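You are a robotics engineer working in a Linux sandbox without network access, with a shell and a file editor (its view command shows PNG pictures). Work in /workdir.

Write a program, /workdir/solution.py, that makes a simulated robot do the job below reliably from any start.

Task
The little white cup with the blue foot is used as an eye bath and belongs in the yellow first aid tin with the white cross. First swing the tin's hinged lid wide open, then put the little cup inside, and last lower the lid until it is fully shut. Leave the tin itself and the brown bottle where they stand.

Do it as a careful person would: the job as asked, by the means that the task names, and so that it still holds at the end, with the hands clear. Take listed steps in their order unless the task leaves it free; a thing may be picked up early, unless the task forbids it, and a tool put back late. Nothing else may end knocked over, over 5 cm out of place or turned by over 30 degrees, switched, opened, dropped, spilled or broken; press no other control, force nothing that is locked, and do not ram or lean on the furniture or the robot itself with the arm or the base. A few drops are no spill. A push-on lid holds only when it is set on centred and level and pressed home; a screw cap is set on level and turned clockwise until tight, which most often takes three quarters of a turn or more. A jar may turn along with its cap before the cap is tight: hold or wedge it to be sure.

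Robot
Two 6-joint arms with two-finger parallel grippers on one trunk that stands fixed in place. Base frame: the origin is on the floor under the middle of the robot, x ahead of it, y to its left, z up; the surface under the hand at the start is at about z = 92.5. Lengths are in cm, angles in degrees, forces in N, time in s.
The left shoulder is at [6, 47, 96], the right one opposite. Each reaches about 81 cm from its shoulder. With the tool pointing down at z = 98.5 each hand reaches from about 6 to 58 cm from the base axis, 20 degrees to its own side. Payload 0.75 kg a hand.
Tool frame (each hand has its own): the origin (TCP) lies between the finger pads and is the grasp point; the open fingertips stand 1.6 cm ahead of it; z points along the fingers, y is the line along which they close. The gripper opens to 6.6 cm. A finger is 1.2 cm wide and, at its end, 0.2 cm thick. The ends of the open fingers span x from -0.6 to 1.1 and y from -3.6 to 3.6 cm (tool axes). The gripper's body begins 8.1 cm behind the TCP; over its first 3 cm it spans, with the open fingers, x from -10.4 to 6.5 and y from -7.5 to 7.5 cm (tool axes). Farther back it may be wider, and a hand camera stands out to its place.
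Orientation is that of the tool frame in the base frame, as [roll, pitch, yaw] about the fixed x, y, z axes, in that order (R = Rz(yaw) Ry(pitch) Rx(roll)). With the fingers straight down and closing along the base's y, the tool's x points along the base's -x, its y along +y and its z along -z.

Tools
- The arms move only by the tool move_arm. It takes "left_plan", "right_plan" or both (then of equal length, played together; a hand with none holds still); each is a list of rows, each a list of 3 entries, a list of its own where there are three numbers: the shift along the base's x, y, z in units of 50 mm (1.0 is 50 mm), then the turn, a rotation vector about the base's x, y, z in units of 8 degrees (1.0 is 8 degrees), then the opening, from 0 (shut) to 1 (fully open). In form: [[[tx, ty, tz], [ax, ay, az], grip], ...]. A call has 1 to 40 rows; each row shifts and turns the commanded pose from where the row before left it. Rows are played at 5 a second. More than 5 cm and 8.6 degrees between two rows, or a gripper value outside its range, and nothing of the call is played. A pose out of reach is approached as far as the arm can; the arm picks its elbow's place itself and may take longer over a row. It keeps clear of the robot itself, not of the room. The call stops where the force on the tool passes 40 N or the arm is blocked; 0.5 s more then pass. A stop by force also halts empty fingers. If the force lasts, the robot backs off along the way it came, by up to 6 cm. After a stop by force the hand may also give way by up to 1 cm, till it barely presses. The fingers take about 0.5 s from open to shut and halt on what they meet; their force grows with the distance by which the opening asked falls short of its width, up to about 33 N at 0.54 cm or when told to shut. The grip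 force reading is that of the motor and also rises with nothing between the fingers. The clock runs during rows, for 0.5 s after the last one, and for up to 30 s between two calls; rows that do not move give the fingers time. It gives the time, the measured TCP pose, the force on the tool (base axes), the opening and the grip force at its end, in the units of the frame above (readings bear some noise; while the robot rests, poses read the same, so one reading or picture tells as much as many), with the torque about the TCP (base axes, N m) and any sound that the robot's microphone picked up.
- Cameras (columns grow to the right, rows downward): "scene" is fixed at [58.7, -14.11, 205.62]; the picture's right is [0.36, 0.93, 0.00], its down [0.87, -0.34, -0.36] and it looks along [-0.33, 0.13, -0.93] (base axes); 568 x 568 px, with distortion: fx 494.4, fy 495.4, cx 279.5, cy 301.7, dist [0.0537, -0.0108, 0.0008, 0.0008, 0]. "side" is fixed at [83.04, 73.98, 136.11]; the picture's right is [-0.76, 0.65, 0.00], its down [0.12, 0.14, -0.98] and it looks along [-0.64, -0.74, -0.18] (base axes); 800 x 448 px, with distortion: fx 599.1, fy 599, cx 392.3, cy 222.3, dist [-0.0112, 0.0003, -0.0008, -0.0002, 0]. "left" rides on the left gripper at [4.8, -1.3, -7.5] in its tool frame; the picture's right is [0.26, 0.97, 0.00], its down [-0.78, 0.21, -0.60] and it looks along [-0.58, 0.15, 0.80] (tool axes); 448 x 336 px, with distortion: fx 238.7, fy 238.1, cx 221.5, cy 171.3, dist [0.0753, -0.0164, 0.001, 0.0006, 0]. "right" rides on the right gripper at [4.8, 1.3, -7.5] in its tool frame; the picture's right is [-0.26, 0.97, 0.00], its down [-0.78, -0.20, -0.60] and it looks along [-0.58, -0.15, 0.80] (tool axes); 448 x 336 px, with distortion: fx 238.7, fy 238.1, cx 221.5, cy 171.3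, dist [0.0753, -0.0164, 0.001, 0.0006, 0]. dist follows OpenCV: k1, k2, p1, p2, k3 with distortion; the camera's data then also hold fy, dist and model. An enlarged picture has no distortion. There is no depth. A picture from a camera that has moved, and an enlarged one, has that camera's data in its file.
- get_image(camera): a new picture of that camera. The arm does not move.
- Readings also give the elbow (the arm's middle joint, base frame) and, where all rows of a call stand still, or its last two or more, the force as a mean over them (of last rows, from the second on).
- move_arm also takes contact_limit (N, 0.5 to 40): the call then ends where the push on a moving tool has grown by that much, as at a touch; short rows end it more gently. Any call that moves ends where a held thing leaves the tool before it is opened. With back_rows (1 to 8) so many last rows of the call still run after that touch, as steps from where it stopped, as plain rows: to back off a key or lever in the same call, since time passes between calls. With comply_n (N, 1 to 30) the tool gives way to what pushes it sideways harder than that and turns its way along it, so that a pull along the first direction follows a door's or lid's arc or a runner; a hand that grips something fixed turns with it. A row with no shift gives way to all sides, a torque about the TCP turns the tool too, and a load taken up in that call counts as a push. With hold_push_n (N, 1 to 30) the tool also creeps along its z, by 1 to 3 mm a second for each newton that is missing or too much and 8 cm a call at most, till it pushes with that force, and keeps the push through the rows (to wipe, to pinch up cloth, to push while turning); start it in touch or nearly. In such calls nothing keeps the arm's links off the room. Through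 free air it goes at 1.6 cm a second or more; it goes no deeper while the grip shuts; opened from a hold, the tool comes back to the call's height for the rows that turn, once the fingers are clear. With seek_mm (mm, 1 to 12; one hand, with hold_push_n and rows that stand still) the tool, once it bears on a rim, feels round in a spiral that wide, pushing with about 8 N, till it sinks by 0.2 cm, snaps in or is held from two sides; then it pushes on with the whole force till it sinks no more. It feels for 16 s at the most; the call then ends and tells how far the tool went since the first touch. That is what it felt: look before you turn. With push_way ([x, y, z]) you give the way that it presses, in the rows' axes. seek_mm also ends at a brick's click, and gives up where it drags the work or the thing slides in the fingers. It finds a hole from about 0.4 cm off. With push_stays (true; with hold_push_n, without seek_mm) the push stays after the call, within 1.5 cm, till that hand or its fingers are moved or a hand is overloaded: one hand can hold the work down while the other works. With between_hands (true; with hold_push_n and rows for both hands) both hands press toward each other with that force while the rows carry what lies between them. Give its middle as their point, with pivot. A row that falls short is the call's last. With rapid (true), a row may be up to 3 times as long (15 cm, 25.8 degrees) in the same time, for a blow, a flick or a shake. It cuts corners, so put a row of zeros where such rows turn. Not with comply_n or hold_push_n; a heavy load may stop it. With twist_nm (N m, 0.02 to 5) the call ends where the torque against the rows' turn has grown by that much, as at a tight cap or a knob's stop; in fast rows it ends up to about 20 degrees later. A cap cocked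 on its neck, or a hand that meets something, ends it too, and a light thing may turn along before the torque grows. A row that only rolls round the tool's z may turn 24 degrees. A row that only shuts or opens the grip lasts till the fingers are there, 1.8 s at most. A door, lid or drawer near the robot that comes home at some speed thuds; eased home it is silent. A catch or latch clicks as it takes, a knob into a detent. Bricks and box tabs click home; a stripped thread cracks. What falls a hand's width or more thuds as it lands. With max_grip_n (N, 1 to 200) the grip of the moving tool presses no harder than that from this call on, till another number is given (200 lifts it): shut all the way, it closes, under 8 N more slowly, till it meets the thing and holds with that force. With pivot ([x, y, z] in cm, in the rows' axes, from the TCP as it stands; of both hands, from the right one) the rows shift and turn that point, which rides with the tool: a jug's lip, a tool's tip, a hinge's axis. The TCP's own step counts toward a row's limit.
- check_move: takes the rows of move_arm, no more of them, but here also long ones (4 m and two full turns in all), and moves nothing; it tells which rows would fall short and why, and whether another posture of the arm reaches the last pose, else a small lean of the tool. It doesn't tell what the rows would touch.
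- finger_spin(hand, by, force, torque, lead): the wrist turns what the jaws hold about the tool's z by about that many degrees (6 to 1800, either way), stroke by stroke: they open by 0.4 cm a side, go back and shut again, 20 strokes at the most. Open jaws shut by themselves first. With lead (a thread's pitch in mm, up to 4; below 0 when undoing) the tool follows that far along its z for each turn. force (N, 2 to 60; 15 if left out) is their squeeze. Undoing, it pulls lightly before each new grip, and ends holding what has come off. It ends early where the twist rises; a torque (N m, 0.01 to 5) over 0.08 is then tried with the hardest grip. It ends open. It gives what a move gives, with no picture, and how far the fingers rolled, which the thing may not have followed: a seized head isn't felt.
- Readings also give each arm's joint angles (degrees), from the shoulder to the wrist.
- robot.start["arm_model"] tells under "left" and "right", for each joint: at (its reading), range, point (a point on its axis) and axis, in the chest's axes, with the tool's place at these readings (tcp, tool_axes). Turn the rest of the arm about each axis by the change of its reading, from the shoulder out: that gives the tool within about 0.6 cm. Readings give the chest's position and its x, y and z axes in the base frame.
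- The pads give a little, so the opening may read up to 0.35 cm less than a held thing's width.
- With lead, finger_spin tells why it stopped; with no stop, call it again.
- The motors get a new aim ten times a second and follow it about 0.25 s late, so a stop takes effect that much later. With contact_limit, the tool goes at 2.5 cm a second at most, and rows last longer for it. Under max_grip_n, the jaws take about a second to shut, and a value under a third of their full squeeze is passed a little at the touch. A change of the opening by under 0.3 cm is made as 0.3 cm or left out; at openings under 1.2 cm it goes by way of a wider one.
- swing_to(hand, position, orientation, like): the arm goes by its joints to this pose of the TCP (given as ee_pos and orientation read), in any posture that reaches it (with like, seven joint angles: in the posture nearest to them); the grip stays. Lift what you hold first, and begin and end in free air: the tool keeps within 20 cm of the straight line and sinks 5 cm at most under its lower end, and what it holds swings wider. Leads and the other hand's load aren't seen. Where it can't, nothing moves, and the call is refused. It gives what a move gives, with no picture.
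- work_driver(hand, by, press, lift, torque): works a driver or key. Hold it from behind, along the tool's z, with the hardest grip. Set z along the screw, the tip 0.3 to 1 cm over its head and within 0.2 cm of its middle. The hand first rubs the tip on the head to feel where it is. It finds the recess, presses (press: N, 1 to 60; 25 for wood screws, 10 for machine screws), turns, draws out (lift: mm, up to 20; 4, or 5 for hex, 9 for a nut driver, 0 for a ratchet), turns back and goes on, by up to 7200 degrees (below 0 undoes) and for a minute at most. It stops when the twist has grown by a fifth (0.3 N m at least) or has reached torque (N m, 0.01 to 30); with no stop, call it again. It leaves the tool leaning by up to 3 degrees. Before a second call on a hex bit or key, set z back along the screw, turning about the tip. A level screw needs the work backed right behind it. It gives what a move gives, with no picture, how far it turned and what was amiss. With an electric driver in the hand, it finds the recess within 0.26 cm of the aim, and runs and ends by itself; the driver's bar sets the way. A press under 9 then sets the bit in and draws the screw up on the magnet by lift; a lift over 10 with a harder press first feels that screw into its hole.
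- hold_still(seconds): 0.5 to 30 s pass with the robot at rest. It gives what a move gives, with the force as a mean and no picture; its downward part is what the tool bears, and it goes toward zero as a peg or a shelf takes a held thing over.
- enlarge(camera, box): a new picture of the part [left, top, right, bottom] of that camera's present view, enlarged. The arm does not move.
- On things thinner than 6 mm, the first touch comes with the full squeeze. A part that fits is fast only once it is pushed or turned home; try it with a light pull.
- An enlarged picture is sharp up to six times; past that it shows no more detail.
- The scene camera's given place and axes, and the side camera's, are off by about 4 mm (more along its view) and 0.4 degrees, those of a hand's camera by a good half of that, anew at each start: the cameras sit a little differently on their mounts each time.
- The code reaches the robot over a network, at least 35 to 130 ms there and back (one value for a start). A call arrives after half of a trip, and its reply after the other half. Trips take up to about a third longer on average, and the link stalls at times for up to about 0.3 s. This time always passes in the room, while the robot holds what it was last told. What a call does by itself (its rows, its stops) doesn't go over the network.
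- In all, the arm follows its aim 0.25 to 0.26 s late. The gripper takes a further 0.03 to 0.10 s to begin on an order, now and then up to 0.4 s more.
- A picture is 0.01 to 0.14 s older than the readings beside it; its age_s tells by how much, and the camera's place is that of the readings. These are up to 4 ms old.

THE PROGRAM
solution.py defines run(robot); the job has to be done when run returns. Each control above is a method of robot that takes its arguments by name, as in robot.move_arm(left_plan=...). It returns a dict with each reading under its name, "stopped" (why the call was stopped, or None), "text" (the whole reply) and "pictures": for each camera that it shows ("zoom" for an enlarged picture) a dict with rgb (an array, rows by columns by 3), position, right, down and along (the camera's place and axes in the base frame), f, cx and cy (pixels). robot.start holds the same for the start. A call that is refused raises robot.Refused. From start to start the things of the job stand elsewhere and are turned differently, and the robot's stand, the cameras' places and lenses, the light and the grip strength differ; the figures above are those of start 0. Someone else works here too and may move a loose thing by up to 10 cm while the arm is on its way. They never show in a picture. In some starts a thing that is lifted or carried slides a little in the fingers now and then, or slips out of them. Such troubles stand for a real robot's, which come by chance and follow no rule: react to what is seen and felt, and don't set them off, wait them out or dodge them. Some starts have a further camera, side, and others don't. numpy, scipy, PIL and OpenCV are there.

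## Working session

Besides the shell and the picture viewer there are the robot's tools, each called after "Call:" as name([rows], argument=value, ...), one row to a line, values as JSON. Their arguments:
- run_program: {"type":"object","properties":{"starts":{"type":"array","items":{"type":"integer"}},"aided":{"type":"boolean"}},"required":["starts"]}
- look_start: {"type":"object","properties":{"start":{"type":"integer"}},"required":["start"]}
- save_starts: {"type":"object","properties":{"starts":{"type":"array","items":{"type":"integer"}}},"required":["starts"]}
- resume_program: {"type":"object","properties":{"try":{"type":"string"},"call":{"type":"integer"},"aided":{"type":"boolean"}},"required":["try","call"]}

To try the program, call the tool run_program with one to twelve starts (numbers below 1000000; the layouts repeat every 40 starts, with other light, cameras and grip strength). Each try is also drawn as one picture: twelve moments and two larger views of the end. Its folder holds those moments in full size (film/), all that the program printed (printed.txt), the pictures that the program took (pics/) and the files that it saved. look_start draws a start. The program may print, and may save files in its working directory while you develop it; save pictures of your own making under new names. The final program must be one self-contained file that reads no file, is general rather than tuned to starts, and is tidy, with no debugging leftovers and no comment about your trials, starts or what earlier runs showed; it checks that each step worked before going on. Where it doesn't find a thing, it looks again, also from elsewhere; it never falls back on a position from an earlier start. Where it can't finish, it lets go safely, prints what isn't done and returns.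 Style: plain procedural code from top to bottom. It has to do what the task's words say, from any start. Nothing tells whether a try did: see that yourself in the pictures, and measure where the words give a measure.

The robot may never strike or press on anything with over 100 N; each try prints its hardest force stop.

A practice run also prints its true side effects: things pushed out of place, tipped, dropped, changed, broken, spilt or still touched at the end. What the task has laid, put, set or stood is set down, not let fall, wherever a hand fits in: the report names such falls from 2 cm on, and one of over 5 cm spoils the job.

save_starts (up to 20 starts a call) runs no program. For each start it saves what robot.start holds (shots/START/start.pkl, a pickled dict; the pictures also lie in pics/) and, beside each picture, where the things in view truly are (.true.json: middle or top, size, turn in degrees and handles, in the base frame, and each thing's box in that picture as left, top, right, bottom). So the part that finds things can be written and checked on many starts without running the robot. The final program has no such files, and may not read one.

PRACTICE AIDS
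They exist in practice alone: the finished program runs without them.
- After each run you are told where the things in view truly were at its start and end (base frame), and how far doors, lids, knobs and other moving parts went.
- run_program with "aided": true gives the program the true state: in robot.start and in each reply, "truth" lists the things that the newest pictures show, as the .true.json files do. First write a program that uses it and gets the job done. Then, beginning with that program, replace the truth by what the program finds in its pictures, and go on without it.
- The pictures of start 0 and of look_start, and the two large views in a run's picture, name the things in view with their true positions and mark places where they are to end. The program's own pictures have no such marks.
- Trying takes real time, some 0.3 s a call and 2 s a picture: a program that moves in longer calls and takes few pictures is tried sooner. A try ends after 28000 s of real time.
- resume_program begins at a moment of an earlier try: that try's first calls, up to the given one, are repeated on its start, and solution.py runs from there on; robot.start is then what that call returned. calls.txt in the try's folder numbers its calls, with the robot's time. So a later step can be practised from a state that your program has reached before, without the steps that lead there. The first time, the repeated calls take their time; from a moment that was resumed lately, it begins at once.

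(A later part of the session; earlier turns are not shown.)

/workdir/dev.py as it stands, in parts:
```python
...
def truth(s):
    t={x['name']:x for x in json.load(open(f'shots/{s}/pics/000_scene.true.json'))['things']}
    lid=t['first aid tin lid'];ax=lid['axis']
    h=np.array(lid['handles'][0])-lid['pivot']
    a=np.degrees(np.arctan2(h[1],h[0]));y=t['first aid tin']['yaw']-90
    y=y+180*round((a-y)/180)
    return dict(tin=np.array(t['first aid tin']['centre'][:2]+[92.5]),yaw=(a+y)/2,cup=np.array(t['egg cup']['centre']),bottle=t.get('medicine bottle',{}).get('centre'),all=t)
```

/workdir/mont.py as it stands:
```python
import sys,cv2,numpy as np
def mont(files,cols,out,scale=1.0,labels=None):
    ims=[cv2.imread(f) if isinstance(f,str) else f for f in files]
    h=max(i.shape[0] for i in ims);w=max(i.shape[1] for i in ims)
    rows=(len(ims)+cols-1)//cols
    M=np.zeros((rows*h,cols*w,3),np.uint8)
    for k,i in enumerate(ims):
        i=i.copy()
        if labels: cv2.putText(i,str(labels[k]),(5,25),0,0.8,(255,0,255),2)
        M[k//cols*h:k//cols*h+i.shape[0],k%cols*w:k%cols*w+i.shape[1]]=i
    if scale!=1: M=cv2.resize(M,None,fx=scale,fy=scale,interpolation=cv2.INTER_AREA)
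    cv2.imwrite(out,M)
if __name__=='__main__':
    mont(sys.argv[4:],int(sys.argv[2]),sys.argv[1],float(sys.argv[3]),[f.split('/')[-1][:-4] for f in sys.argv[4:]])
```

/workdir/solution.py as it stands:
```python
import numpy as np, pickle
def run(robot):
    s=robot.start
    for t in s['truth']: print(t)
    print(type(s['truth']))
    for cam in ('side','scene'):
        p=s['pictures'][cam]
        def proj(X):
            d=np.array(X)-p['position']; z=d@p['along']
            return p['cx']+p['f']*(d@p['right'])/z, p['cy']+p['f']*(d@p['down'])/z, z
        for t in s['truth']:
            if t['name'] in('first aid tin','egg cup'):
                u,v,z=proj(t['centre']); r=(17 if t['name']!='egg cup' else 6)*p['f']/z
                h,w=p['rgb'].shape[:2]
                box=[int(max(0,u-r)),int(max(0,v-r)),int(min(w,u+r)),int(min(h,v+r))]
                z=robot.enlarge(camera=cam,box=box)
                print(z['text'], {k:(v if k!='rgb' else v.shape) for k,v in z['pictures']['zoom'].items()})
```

View /workdir/v/a.png

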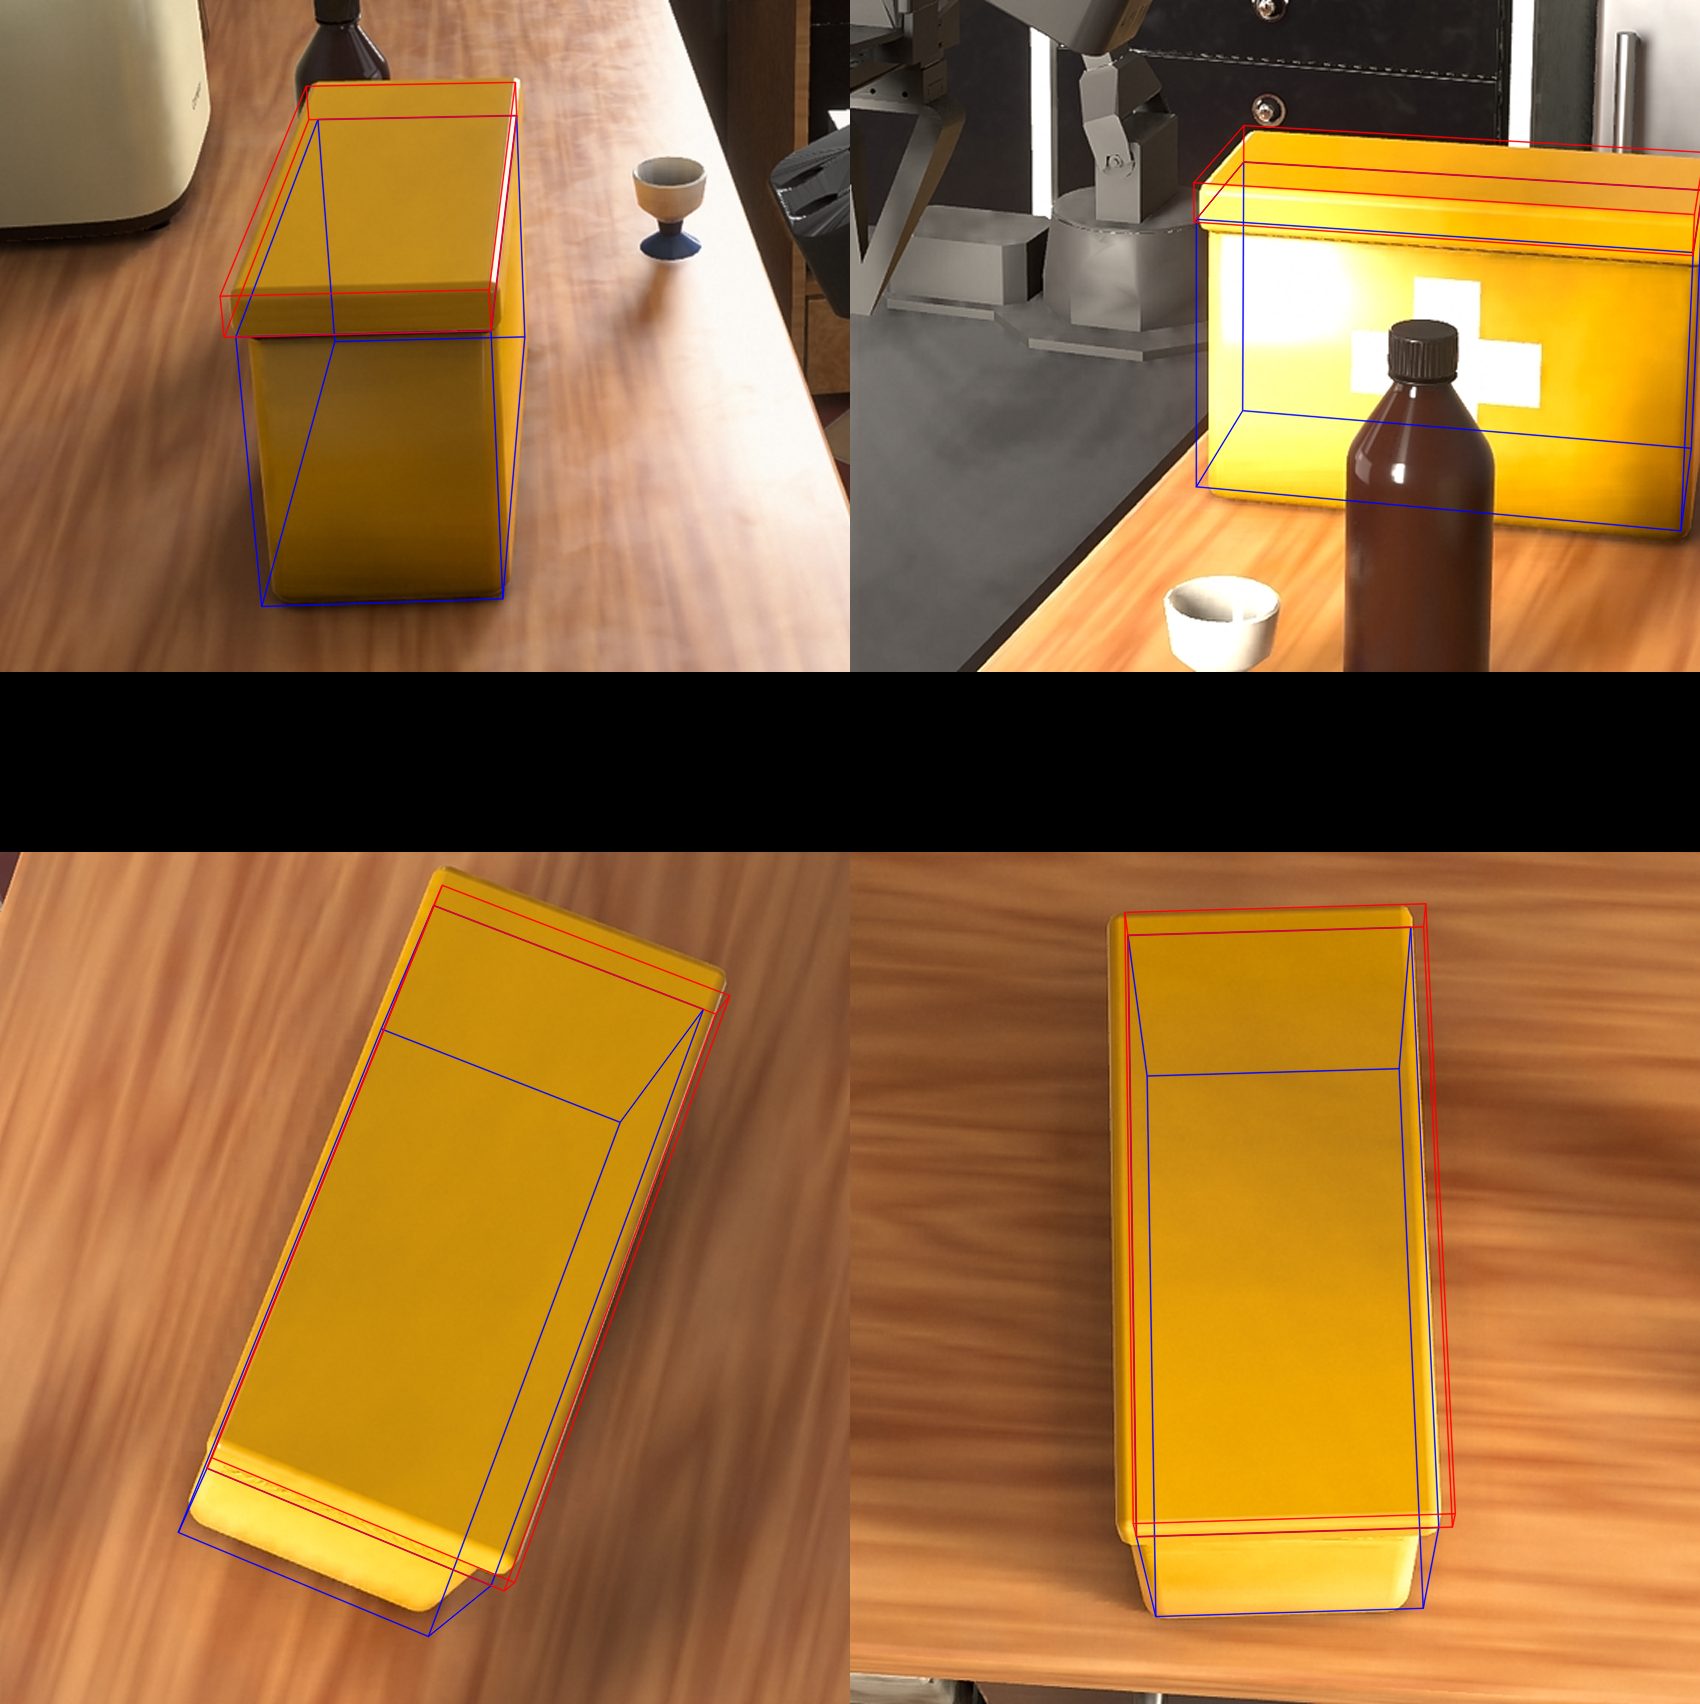

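```bash
cd /workdir; cat > lib0.py <<'E'
import numpy as np, pickle
from scipy.spatial.transform import Rotation as Rot
SH={'left':np.array([6.,47,96]),'right':np.array([6.,-47,96])}
T0=np.array([[0,0,1],[0,1,0],[-1,0,0.]])
def rot(ax,a): return Rot.from_euler(ax,a,degrees=True).as_matrix()
def fk(h,q):
    A=rot('z',q[0]);e=SH[h]+A@rot('y',q[1])@[5.955,0,30]
    F=A@rot('y',q[1]+q[2]-90);w=e+30*F[:,0]
    R=F@rot('x',q[3])@rot('y',q[4])@rot('x',q[5])@T0
    return w+19.97*R[:,2],R
def joints(r,h):
    q=np.array(r[h+'_joint angles'])[[0,1,3,4,5,6]]
    return q*[-1,1,1,-1,1,-1] if h=='left' else q
def ik(h,p,R,flip=1):
    w=p-19.97*R[:,2]-SH[h];L1=np.hypot(5.955,30);L2=30;d=np.linalg.norm(w)
    if d>L1+L2: return None
    q1=np.degrees(np.arctan2(w[1],w[0]));el=np.degrees(np.arcsin(w[2]/d))
    a=np.degrees(np.arccos((L1*L1+d*d-L2*L2)/(2*L1*d)));b=np.degrees(np.arccos((L2*L2+d*d-L1*L1)/(2*L2*d)))
    q2=90-el-a-np.degrees(np.arctan2(5.955,30));q3=b-el-q2+90
    M=(rot('z',q1)@rot('y',q2+q3-90)).T@R@T0.T
    q5=flip*np.degrees(np.arccos(np.clip(M[0,0],-1,1)))
    q4=np.degrees(np.arctan2(flip*M[1,0],-flip*M[2,0]));q6=np.degrees(np.arctan2(flip*M[0,1],flip*M[0,2]))
    return np.array([q1,q2,q3,q4,q5,q6])
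def pose(r,h): return np.array(r[h+'_ee_pos']),rot('xyz',r[h+'_orientation'])
def aim(az,pitch,roll): return rot('z',az)@rot('y',pitch)@rot('x',roll)@T0
class Arm:
    def __init__(s,robot,h):
        s.robot=robot;s.h=h;s.p,s.R=pose(robot.start,h);s.g=1;s.r=robot.start
    def go(s,way,step=3.,turn=7.,g=None,hold=0,**kw):
        rows=[]
        if g is not None:s.g=g
        for p,R in way:
            p=np.array(p,float);d=p-s.p;rv=Rot.from_matrix(R@s.R.T).as_rotvec(degrees=True)
            n=int(max(1,np.ceil(np.linalg.norm(d)/step),np.ceil(np.linalg.norm(rv)/turn)))
            rows+=[[(d/n/5).tolist(),(rv/n/8).tolist(),s.g]]*n;s.p,s.R=p,R
        rows+=[[[0,0,0],[0,0,0],s.g]]*hold
        for i in range(0,len(rows),40):
            s.r=s.robot.move_arm(**{s.h+'_plan':rows[i:i+40]},**kw)
            if s.r['stopped']: print('STOP',s.r['stopped'])
        p,R=pose(s.r,s.h)
        print('t',s.r['time'],'cmd',s.p.round(2),'err',(p-s.p).round(2),Rot.from_matrix(R@s.R.T).as_rotvec(degrees=True).round(1),'q',joints(s.r,s.h),'F',s.r[s.h+'_force'],'w',s.r[s.h+'_gripper_width'],list(s.r.get('pictures',{})), [l for l in s.r['text'].split('\n') if 'sound' in l or 'heard' in l])
        return s.r
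def project(p,X):
    d=np.asarray(X,float)-p['position']; z=d@p['along']
    return np.array([p['cx']+p['f']*(d@p['right'])/z,p['cy']+p['f']*(d@p['down'])/z]),z
def zoom(robot,cam,X,rad):
    p=robot.start['pictures'][cam];(u,v),z=project(p,X);r=rad*p['f']/z;h,w=p['rgb'].shape[:2]
    return robot.enlarge(camera=cam,box=[int(max(0,u-r)),int(max(0,v-r)),int(min(w,u+r)),int(min(h,v+r))])
E
python3 -c "
from lib0 import *
d=pickle.load(open('shots/0/start.pkl','rb'))
for h in SH:
    p,R=fk(h,joints(d,h));print(p,pose(d,h)[0],Rot.from_matrix(R@pose(d,h)[1].T).as_rotvec(degrees=True),ik(h,p,R))
q=np.array([20,10,70,40,50,-60.]);print(ik('left',*fk('left',q)))
"
cat lib0.py > solution.py; cat >> solution.py <<'E'
def run(robot):
    A=Arm(robot,'left');c=robot.start['pictures']['side']['position'];log=[]
    P=np.array([28,35,121.])
    d=P+[0,0,8]-c;az=np.degrees(np.arctan2(d[1],d[0]))+180
    for roll,g in((0,1),(90,1),(0,0),(-90,0)):
        r=A.go([(P,aim(az-roll,90,0))],g=g,hold=3)
        if not log: print(r['text'])
        z=zoom(robot,'side',P+[0,0,9],13);log.append((r,z))
    r=A.go([(P+[15,10,10],aim(az,45,0)),(P+[15,10,10],aim(az,-5,0))],g=1,hold=3)
    z=zoom(robot,'side',P+[7,5,10],13);log.append((r,z))
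    pickle.dump(log,open('log.pkl','wb'))
E
```

```text
[ 30.04978516  46.99100027 115.7899508 ] [ 30.05  47.01 115.78] [-0.00435148  0.09980184 -0.06757009] [-1.000e-01 -1.920e+01  9.080e+01  1.000e-01  1.089e+02 -1.000e-01]
[ 30.03328965 -46.92507885 115.88132205] [ 30.06 -46.93 115.86] [-0.00574541  0.00014156  0.13242103] [ 1.000e-01 -1.930e+01  9.070e+01  1.000e-01  1.089e+02  1.000e-01]
[ 20.  10.  70.  40.  50. -60.]
```

Call:
run_program(starts=[0], aided=true)

```text
start 0: the program ran to its end; ended at 20 s after 10 calls; force stops 0; side effects: none; picture: runs/004_start0/film.png
truly, at the start (base frame, cm): first aid tin lid middle [34.3, 10.1, 107.8], turned to -0.0 degrees (shut 0.0, open 100.0); egg cup middle [51.6, -8.5, 95.1], turned 112.0 degrees; first aid tin middle [34.2, 10.1, 99.5], turned 107.0 degrees; toaster lever middle [71.0, -38.9, 104.7], slid to -0.0 (shut 0.0, open 7.2); medicine bottle middle [59.8, -20.0, 101.0], turned -90.0 degrees; glass carafe middle [70.0, -60.0, 106.0], turned -90.0 degrees
truly, at the end (base frame, cm): first aid tin lid middle [34.3, 10.1, 107.8], turned to -0.0 degrees (shut 0.0, open 100.0); egg cup middle [51.6, -8.5, 95.1], turned 112.0 degrees; first aid tin middle [34.2, 10.1, 99.5], turned 107.0 degrees; toaster lever middle [71.0, -38.9, 104.7], slid to -0.0 (shut 0.0, open 7.2); medicine bottle middle [59.8, -20.0, 101.0], turned -90.0 degrees; glass carafe middle [70.0, -60.0, 106.0], turned -90.0 degrees
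truly, parts that move: first aid tin lid turns from 0 (shut) to 100 (open) degrees: -0 at the start, -0 to -0 on the way, -0 at the end; toaster lever slides from 0 (shut) to 72 (open) mm: -0 at the start, -0 to -0 on the way, -0 at the end
t 2.4 cmd [ 28.  35. 121.] err [-0.08  0.02  0.1 ] [ 0.3 -0.1 -0. ] q [-28.9 -13.6  74.7   0.3 118.9 -64.1] F [-7.7, 5.9, -13.4] w 6.61 [] []
time: 2.4
left_ee_pos: [27.92, 35.02, 121.1]
left_orientation: [179.8, 0.3, -144.7]
left_force: [-7.7, 5.9, -13.4]
left_mean force: [-7.57, 5.02, -12.87]
left_wrist_torque: [-0.22, -0.35, -0.05]
left_gripper_width: 6.61
left_grip_force: 0.0
left_joint angles: [28.9, -13.6, 0.0, 74.7, -0.3, 118.9, 64.1]
left_elbow: [4.92, 47.59, 126.6]
right_ee_pos: [30.07, -46.9, 115.87]
right_orientation: [179.7, -0.3, 179.9]
right_force: [-1.8, 1.5, -2.7]
right_mean force: [-1.64, 1.46, -1.77]
right_wrist_torque: [-0.1, -0.05, -0.06]
right_gripper_width: 6.61
right_grip_force: 0.1
right_joint angles: [0.0, -19.3, 0.0, 90.7, 0.3, 108.9, 0.2]
right_elbow: [1.69, -46.99, 126.29]
left joints allow a turn about the tool's z of: [240.0, -110.0]
chest position: [-0.02, 0.01, 96.0]
chest axes: [[1.0, 0.0, 0.0], [0.0, 1.0, 0.0], [0.0, 0.0, 1.0]]
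t 6.2 cmd [ 28.  35. 121.] err [-0.04  0.07  0.09] [-0.4  0.2  0.3] q [-28.2 -13.6  74.6  -0.5 119.   26.1] F [-4.9, 1.2, -3.7] w 6.61 [] []
t 10.1 cmd [ 28.  35. 121.] err [-0.04  0.04  0.11] [ 0.4 -0.2 -0.3] q [-28.9 -13.5  74.6   0.5 119.  -63.6] F [-2.6, 2.6, -2.8] w 0.0 [] []
t 13.9 cmd [ 28.  35. 121.] err [-0.08  0.02  0.08] [ 0.8  0.6 -0.3] q [ -29.   -13.1   74.2    0.5  119.7 -153.7] F [-3.4, 2.5, -4.4] w 0.0 [] []
t 19.7 cmd [ 43.  45. 131.] err [ 0.59 -0.36 -0.63] [1.  1.  0.1] q [-33.  -19.6 104.9  93.1  68.1 -85.3] F [9.2, -8.2, 6.8] w 6.61 [] []
```

```bash
cd /workdir; ls runs/004_start0/ runs/004_start0/pics; cat > g.py <<'E'
from dev import *
from mont import mont
import lib0
log=pickle.load(open('runs/004_start0/log.pkl','rb'))
L=[]
for k,(r,z) in enumerate(log):
    p=z['pictures']['zoom'];s=2
    im=(255*(p['rgb'][:,:,::-1]/255.)**0.55).astype(np.uint8)
    im=cv2.resize(im,None,fx=s,fy=s,interpolation=cv2.INTER_CUBIC)
    o,R=lib0.pose(r,'left')
    def line(a,b,c):
        U=(project(p,np.array([a,b])@R.T+o)+.5)*s-.5;cv2.line(im,tuple(U[0].astype(int)),tuple(U[1].astype(int)),c,1);return U
    e=np.array([0,1,0]) if k in(0,2) else np.array([1,0,0]);f=np.array([0,0,1.]);off=0
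    if k==4: f=np.array([0,1.,0]);off=np.array([0,0,-9.])
    for a in range(-12,13,2):
        U=line(off+a*e+2*f*(1 if k<4 else 4),off+a*e-(22 if k<4 else 8)*f,(0,255,0) if a else (0,0,255));cv2.putText(im,str(a),tuple(U[0].astype(int)),0,.5,(0,255,255),1)
    for b in (range(-22,3,2) if k<4 else range(-8,9,2)):
        U=line(off-12*e+b*f,off+12*e+b*f,(0,255,0) if b else (0,0,255));cv2.putText(im,str(b),tuple(U[0].astype(int)),0,.5,(0,255,255),1)
    L.append(im[:,350:1250])
mont(L[:4],2,'v/a.png');cv2.imwrite('v/b.png',L[4])
E
python3 g.py
```

```text
runs/004_start0/:
calls.txt
film
film.png
log.pkl
pics
printed.txt
solution.py

runs/004_start0/pics:
000_left.json
000_left.png
000_right.json
000_right.png
000_scene.json
000_scene.png
000_side.json
000_side.png
002_zoom.json
002_zoom.png
005_zoom.json
005_zoom.png
007_zoom.json
007_zoom.png
010_zoom.json
010_zoom.png
013_zoom.json
013_zoom.png
```

View /workdir/v/a.png

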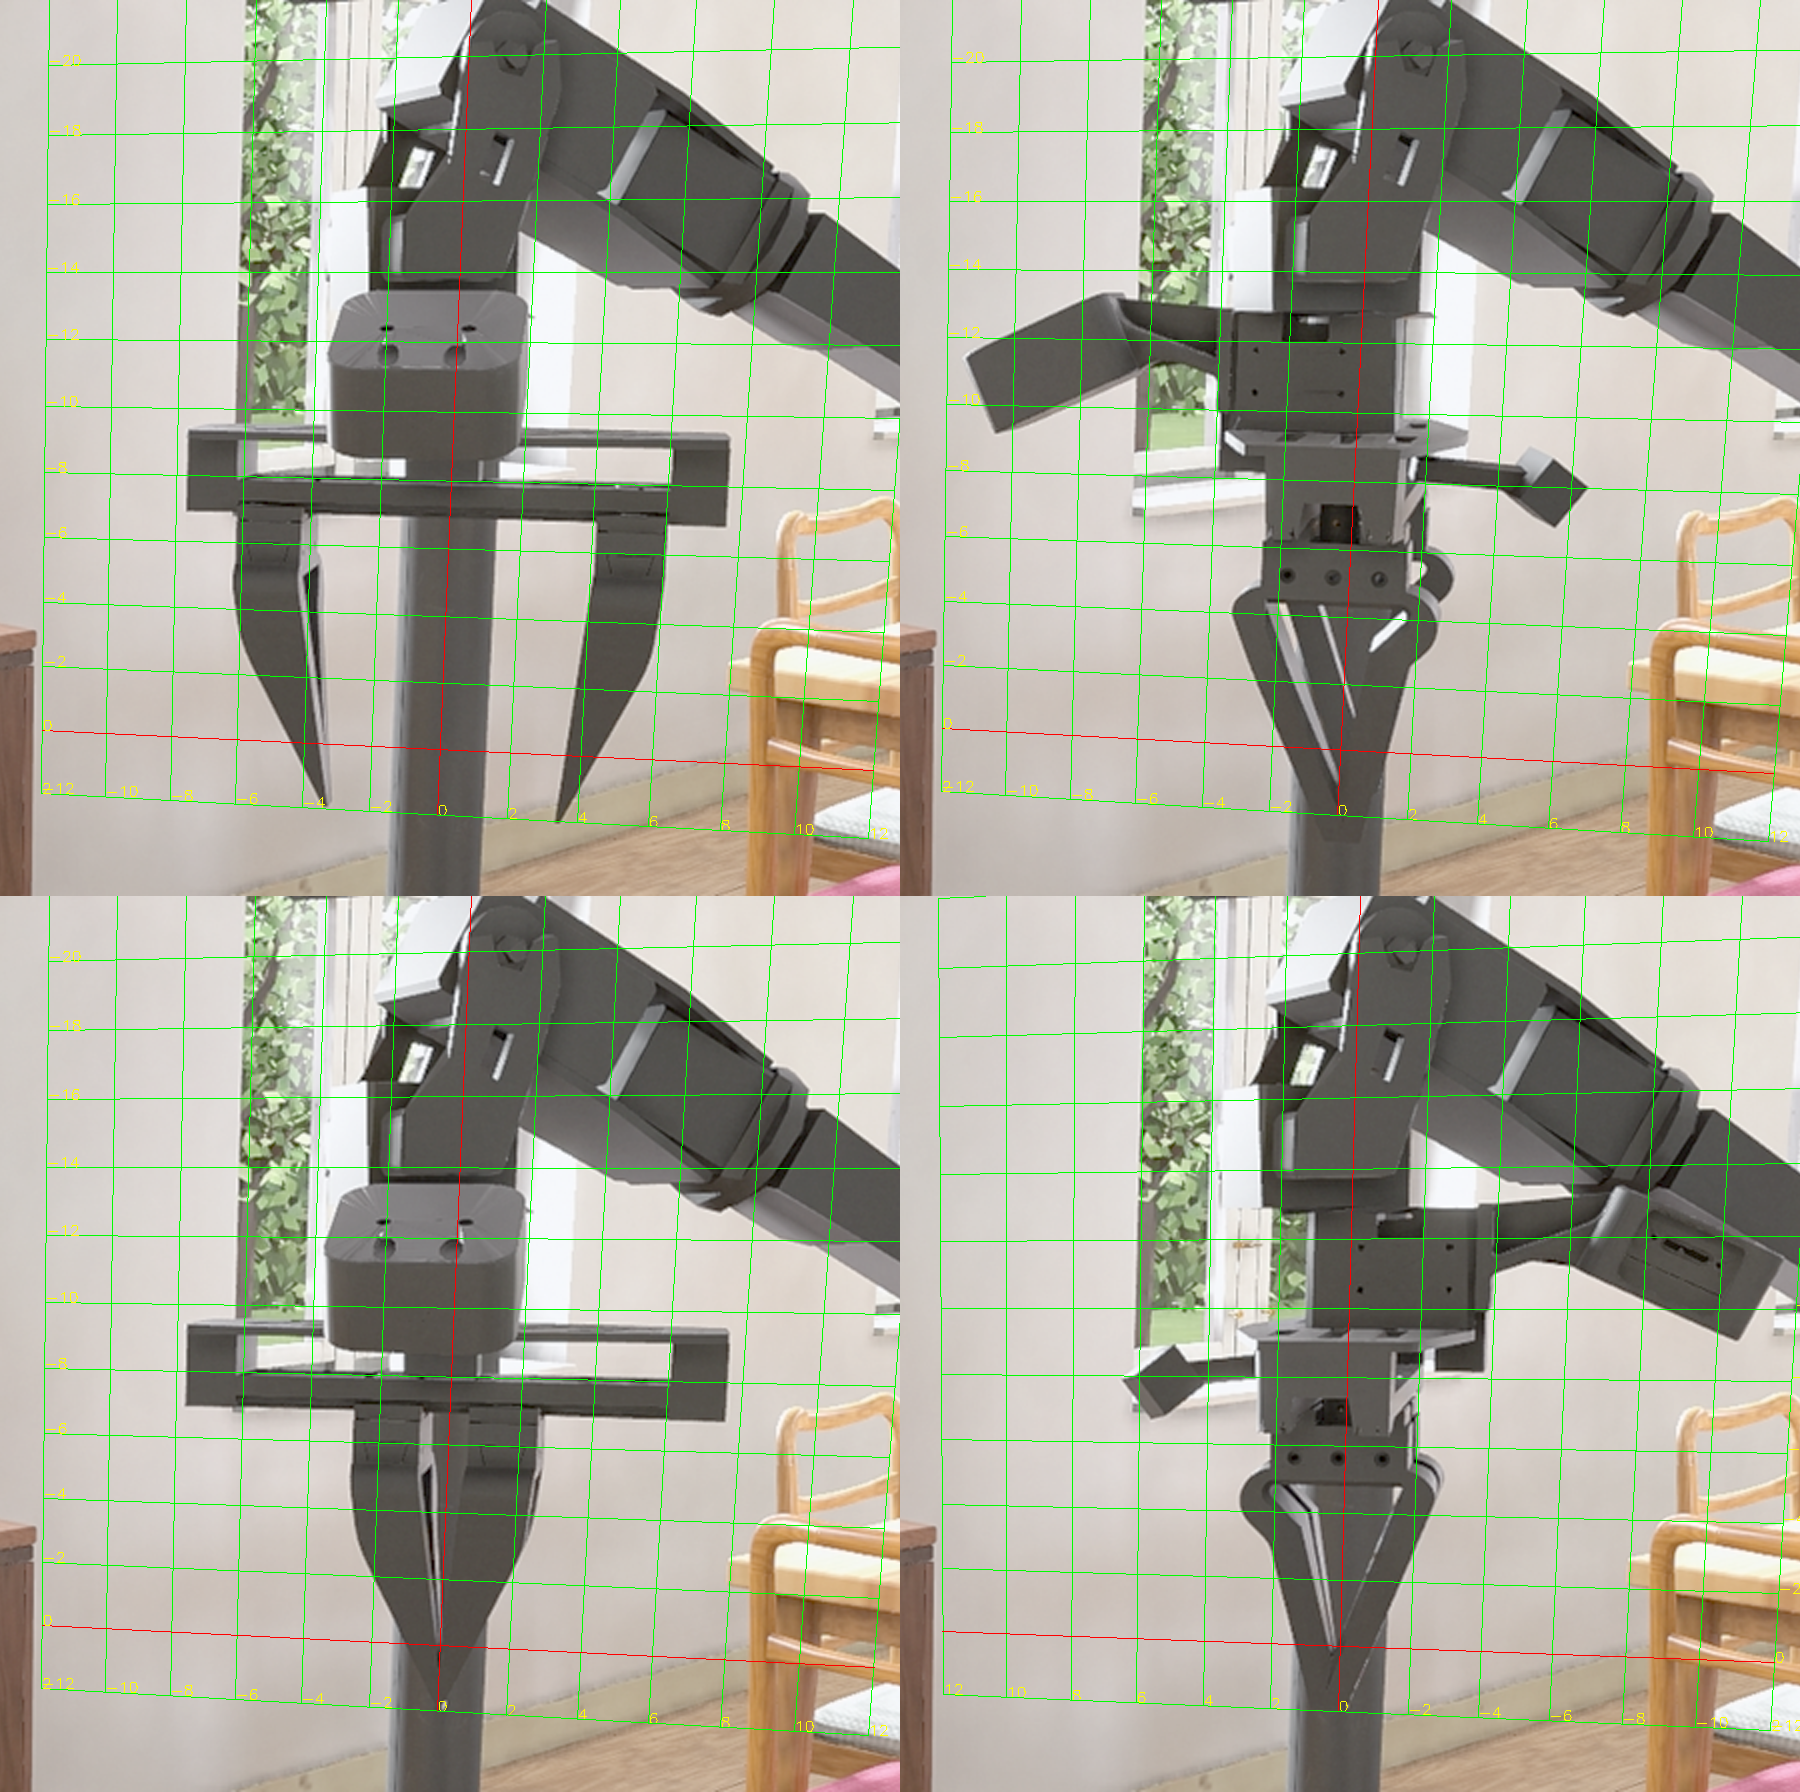

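View /workdir/v/b.png

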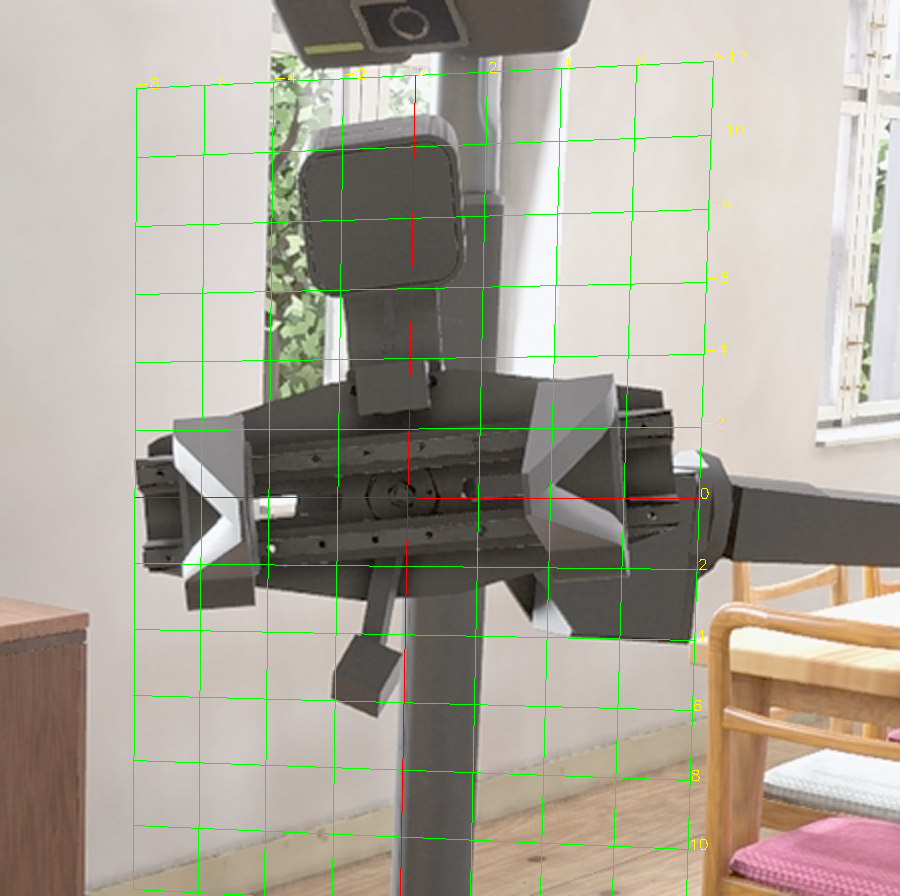

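```bash
cd /workdir
cat lib0.py > solution.py; cat >> solution.py <<'E'
def tinframe(tr):
    t={x['name']:x for x in tr};lid=t['first aid tin lid']
    ax=lid['axis'];yaw=np.degrees(np.arctan2(ax[1],ax[0]))+90
    return np.array(t['first aid tin']['centre'][:2]+[92.5]),rot('z',yaw),yaw
def state(r):
    t={x['name']:x for x in r.get('truth',[])}
    return [(k,t[k].get('now'),t[k]['centre'],t[k].get('tilt')) for k in t if 'tin' in k]
def run(robot):
    A=Arm(robot,'left');log=[]
    o,T,yaw=tinframe(robot.start['truth'])
    R=aim(-50,15,-90)
    print(R.round(2))
    low=np.array([.25,3.3*np.sign(-R[2,1]),1.6])
    def tip(x,y,z): return o+T@[x,y,z]-R@low
    def look():
        r=robot.get_image(camera='left');z=zoom(robot,'side',o+[0,0,16],17);print(state(z));log.append((A.r,r,z))
    A.go([(tip(12,-16,18),R),(tip(9,-12,13),R)],hold=2);look()
    A.go([(tip(6.0,-10,13),R)],step=1,hold=2);look()
    def lid(a,rad,off):
        a=np.radians(a);return tip(-5.5+rad*np.cos(a)-off*np.sin(a),-10,14.1+rad*np.sin(a)+off*np.cos(a))
    A.go([(lid(8,11.4,0),R)],step=.5,hold=2);look()
    A.go([(lid(12,10,0),R),(lid(20,10,0),R),(lid(30,10,0),R)],step=.7,hold=2);look()
    A.go([(lid(20,10,0),R)],step=.7,hold=4);look()
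    for a in (45,60,70,80,90):
        A.go([(lid(a,10,0),R)],step=.7,hold=4);look()
    pickle.dump(log,open('log.pkl','wb'))
E
python3 -c "
from lib0 import *
for r in (90,-90): print(ik('left',np.array([41,22,109.]),aim(-50,15,r)),aim(-50,15,r)[:,0])"
```

```text
[ -24.33925639  -16.01435107  130.24016192 -106.16359847   25.81718442
 -155.06480145] [ 7.66044443e-01  6.42787610e-01 -2.14478618e-16]
[ -24.33925639  -16.01435107  130.24016192 -106.16359847   25.81718442
   24.93519855] [-7.66044443e-01 -6.42787610e-01 -2.14478618e-16]
```

Call:
run_program(starts=[19], aided=true)

```text
start 19: the program ran to its end; ended at 24 s after 30 calls; force stops 0; side effects: aid tin lid is still touched; picture: runs/005_start19/film.png
truly, at the start (base frame, cm): first aid tin lid middle [47.0, 12.6, 107.8], turned to -0.0 degrees (shut 0.0, open 100.0); egg cup middle [51.7, -8.9, 95.1], turned 92.0 degrees; first aid tin middle [47.1, 12.6, 99.5], turned -89.0 degrees; medicine bottle middle [57.0, -22.7, 101.0], turned -90.0 degrees
truly, at the end (base frame, cm): first aid tin lid middle [54.1, 12.5, 112.3], turned to 85.7 degrees (shut 0.0, open 100.0); egg cup middle [51.7, -8.9, 95.1], turned 92.0 degrees; first aid tin middle [47.8, 12.7, 99.5], turned -92.0 degrees; bandage roll middle [48.1, 19.7, 96.4]; bandage roll middle [47.8, 12.7, 96.4]; bandage roll middle [47.5, 5.7, 96.4]; medicine bottle middle [57.0, -22.7, 101.0], turned -90.0 degrees; pill organiser middle [85.0, 35.0, 96.6], turned -90.0 degrees; kitchen light switch middle [92.7, 37.0, 129.0], turned to 0.0 degrees (shut 0.0, open 90.0)
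truly, parts that move: first aid tin lid turns from 0 (shut) to 100 (open) degrees: -0 at the start, -0 to 85.7 on the way, 85.7 at the end; kitchen light switch turns from 0 (shut) to 90 (open) degrees: 0 at the start, 0 to 0 on the way, 0 at the end
 [ 37.73  25.2  109.1 ] err [-0.03 -0.01  0.46] [ 0.2 -0.2  0.7] q [-20.6 -25.5 136.8 -98.2  28.   17.6] F [2.1, 2.1, 5.0] w 6.59 [] []
[('first aid tin lid', -0.0, [47.0, 12.6, 107.8], None), ('first aid tin', None, [47.1, 12.6, 99.5], 0)]
t 5.8 cmd [ 40.75  23.23 109.1 ] err [-0.41  0.03 -0.28] [0.4 0.9 0.5] q [ -22.6  -18.3  132.  -102.2   26.6   21.2] F [-11.5, 7.4, -2.8] w 6.59 [] []
[('first aid tin lid', -0.0, [47.0, 12.6, 107.8], None), ('first aid tin', None, [47.2, 12.6, 99.5], 0)]
t 8.1 cmd [ 40.96  23.23 111.79] err [-0.02 -0.13 -1.56] [1.2 2.2 0.6] q [-22.5 -18.3 128.2 -91.1  25.9   9.1] F [-1.7, 0.1, -9.8] w 6.59 [] []
[('first aid tin lid', 4.8, [47.3, 12.6, 108.3], None), ('first aid tin', None, [47.4, 12.6, 99.5], 0)]
t 10.7 cmd [ 43.59  23.26 115.2 ] err [-0.26 -0.06 -0.63] [0.8 0.8 0.7] q [-20.4 -16.6 118.8 -78.8  28.3  -4.1] F [-13.0, 3.2, -8.1] w 6.59 [] []
[('first aid tin lid', 29.1, [48.9, 12.7, 110.4], None), ('first aid tin', None, [47.8, 12.7, 99.5], 0)]
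t 12.8 cmd [ 42.85  23.25 113.62] err [ 0.12 -0.08 -0.33] [0.6 0.7 0.7] q [-20.7 -16.5 121.4 -84.1  27.7   1.7] F [7.9, -0.5, 5.1] w 6.59 [] []
[('first aid tin lid', 29.9, [49.0, 12.7, 110.5], None), ('first aid tin', None, [47.8, 12.7, 99.5], 0)]
t 15.6 cmd [ 45.18  23.27 117.27] err [-0.24 -0.   -0.73] [0.7 0.9 0.6] q [-19.  -14.3 112.9 -72.7  30.7 -10.9] F [-14.4, 3.0, -8.2] w 6.59 [] []
[('first aid tin lid', 42.7, [49.9, 12.7, 111.3], None), ('first aid tin', None, [47.8, 12.7, 99.5], 0)]
t 17.9 cmd [ 47.25  23.29 118.86] err [-0.31 -0.04 -0.62] [0.6 0.9 0.6] q [-17.8 -11.1 106.5 -68.7  32.9 -15.5] F [-13.7, 2.7, -8.7] w 6.59 [] []
[('first aid tin lid', 56.9, [51.2, 12.6, 112.0], None), ('first aid tin', None, [47.8, 12.7, 99.5], 0)]
t 19.9 cmd [ 48.83  23.31 119.6 ] err [-0.31 -0.06 -0.54] [0.6 0.9 0.5] q [-16.9  -8.4 102.2 -67.   34.4 -17.5] F [-13.9, 1.7, -7.9] w 6.59 [] []
[('first aid tin lid', 66.4, [52.1, 12.6, 112.3], None), ('first aid tin', None, [47.8, 12.7, 99.5], 0)]
t 22.0 cmd [ 50.51  23.33 120.05] err [-0.24 -0.07 -0.58] [0.5 0.8 0.6] q [-16.   -5.4  98.2 -66.1  35.5 -18.5] F [-15.2, 2.4, -8.0] w 6.59 [] []
[('first aid tin lid', 76.0, [53.1, 12.5, 112.4], None), ('first aid tin', None, [47.8, 12.7, 99.5], 0)]
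t 24.1 cmd [ 52.25  23.34 120.2 ] err [-0.22 -0.09 -0.56] [0.5 0.8 0.6] q [-15.2  -2.2  94.3 -65.7  36.5 -19. ] F [-16.1, 2.3, -8.2] w 6.59 [] []
[('first aid tin lid', 85.7, [54.1, 12.5, 112.3], None), ('first aid tin', None, [47.8, 12.7, 99.5], 0)]
```

```bash
cd /workdir; ls runs/005_start19/pics | tr '\n' ' '; cd runs/005_start19/pics; python3 ../../../mont.py ../../../v/a.png 4 1 $(ls 0*_left.png | tail -n +2); python3 -c "
import sys;sys.path.insert(0,'/workdir')
from mont import mont
import glob,cv2
f=sorted(glob.glob('*zoom.png'))
mont([cv2.imread(f[i])[:,100:700] for i in (0,1,2,3,6,9)],3,'/workdir/v/b.png')"
```

```text
000_left.json 000_left.png 000_right.json 000_right.png 000_scene.json 000_scene.png 000_side.json 000_side.png 002_left.json 002_left.png 003_zoom.json 003_zoom.png 006_left.json 006_left.png 007_zoom.json 007_zoom.png 009_left.json 009_left.png 010_zoom.json 010_zoom.png 012_left.json 012_left.png 013_zoom.json 013_zoom.png 016_left.json 016_left.png 017_zoom.json 017_zoom.png 019_left.json 019_left.png 020_zoom.json 020_zoom.png 023_left.json 023_left.png 024_zoom.json 024_zoom.png 026_left.json 026_left.png 027_zoom.json 027_zoom.png 029_left.json 029_left.png 030_zoom.json 030_zoom.png 033_left.json 033_left.png 034_zoom.json 034_zoom.png 
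```

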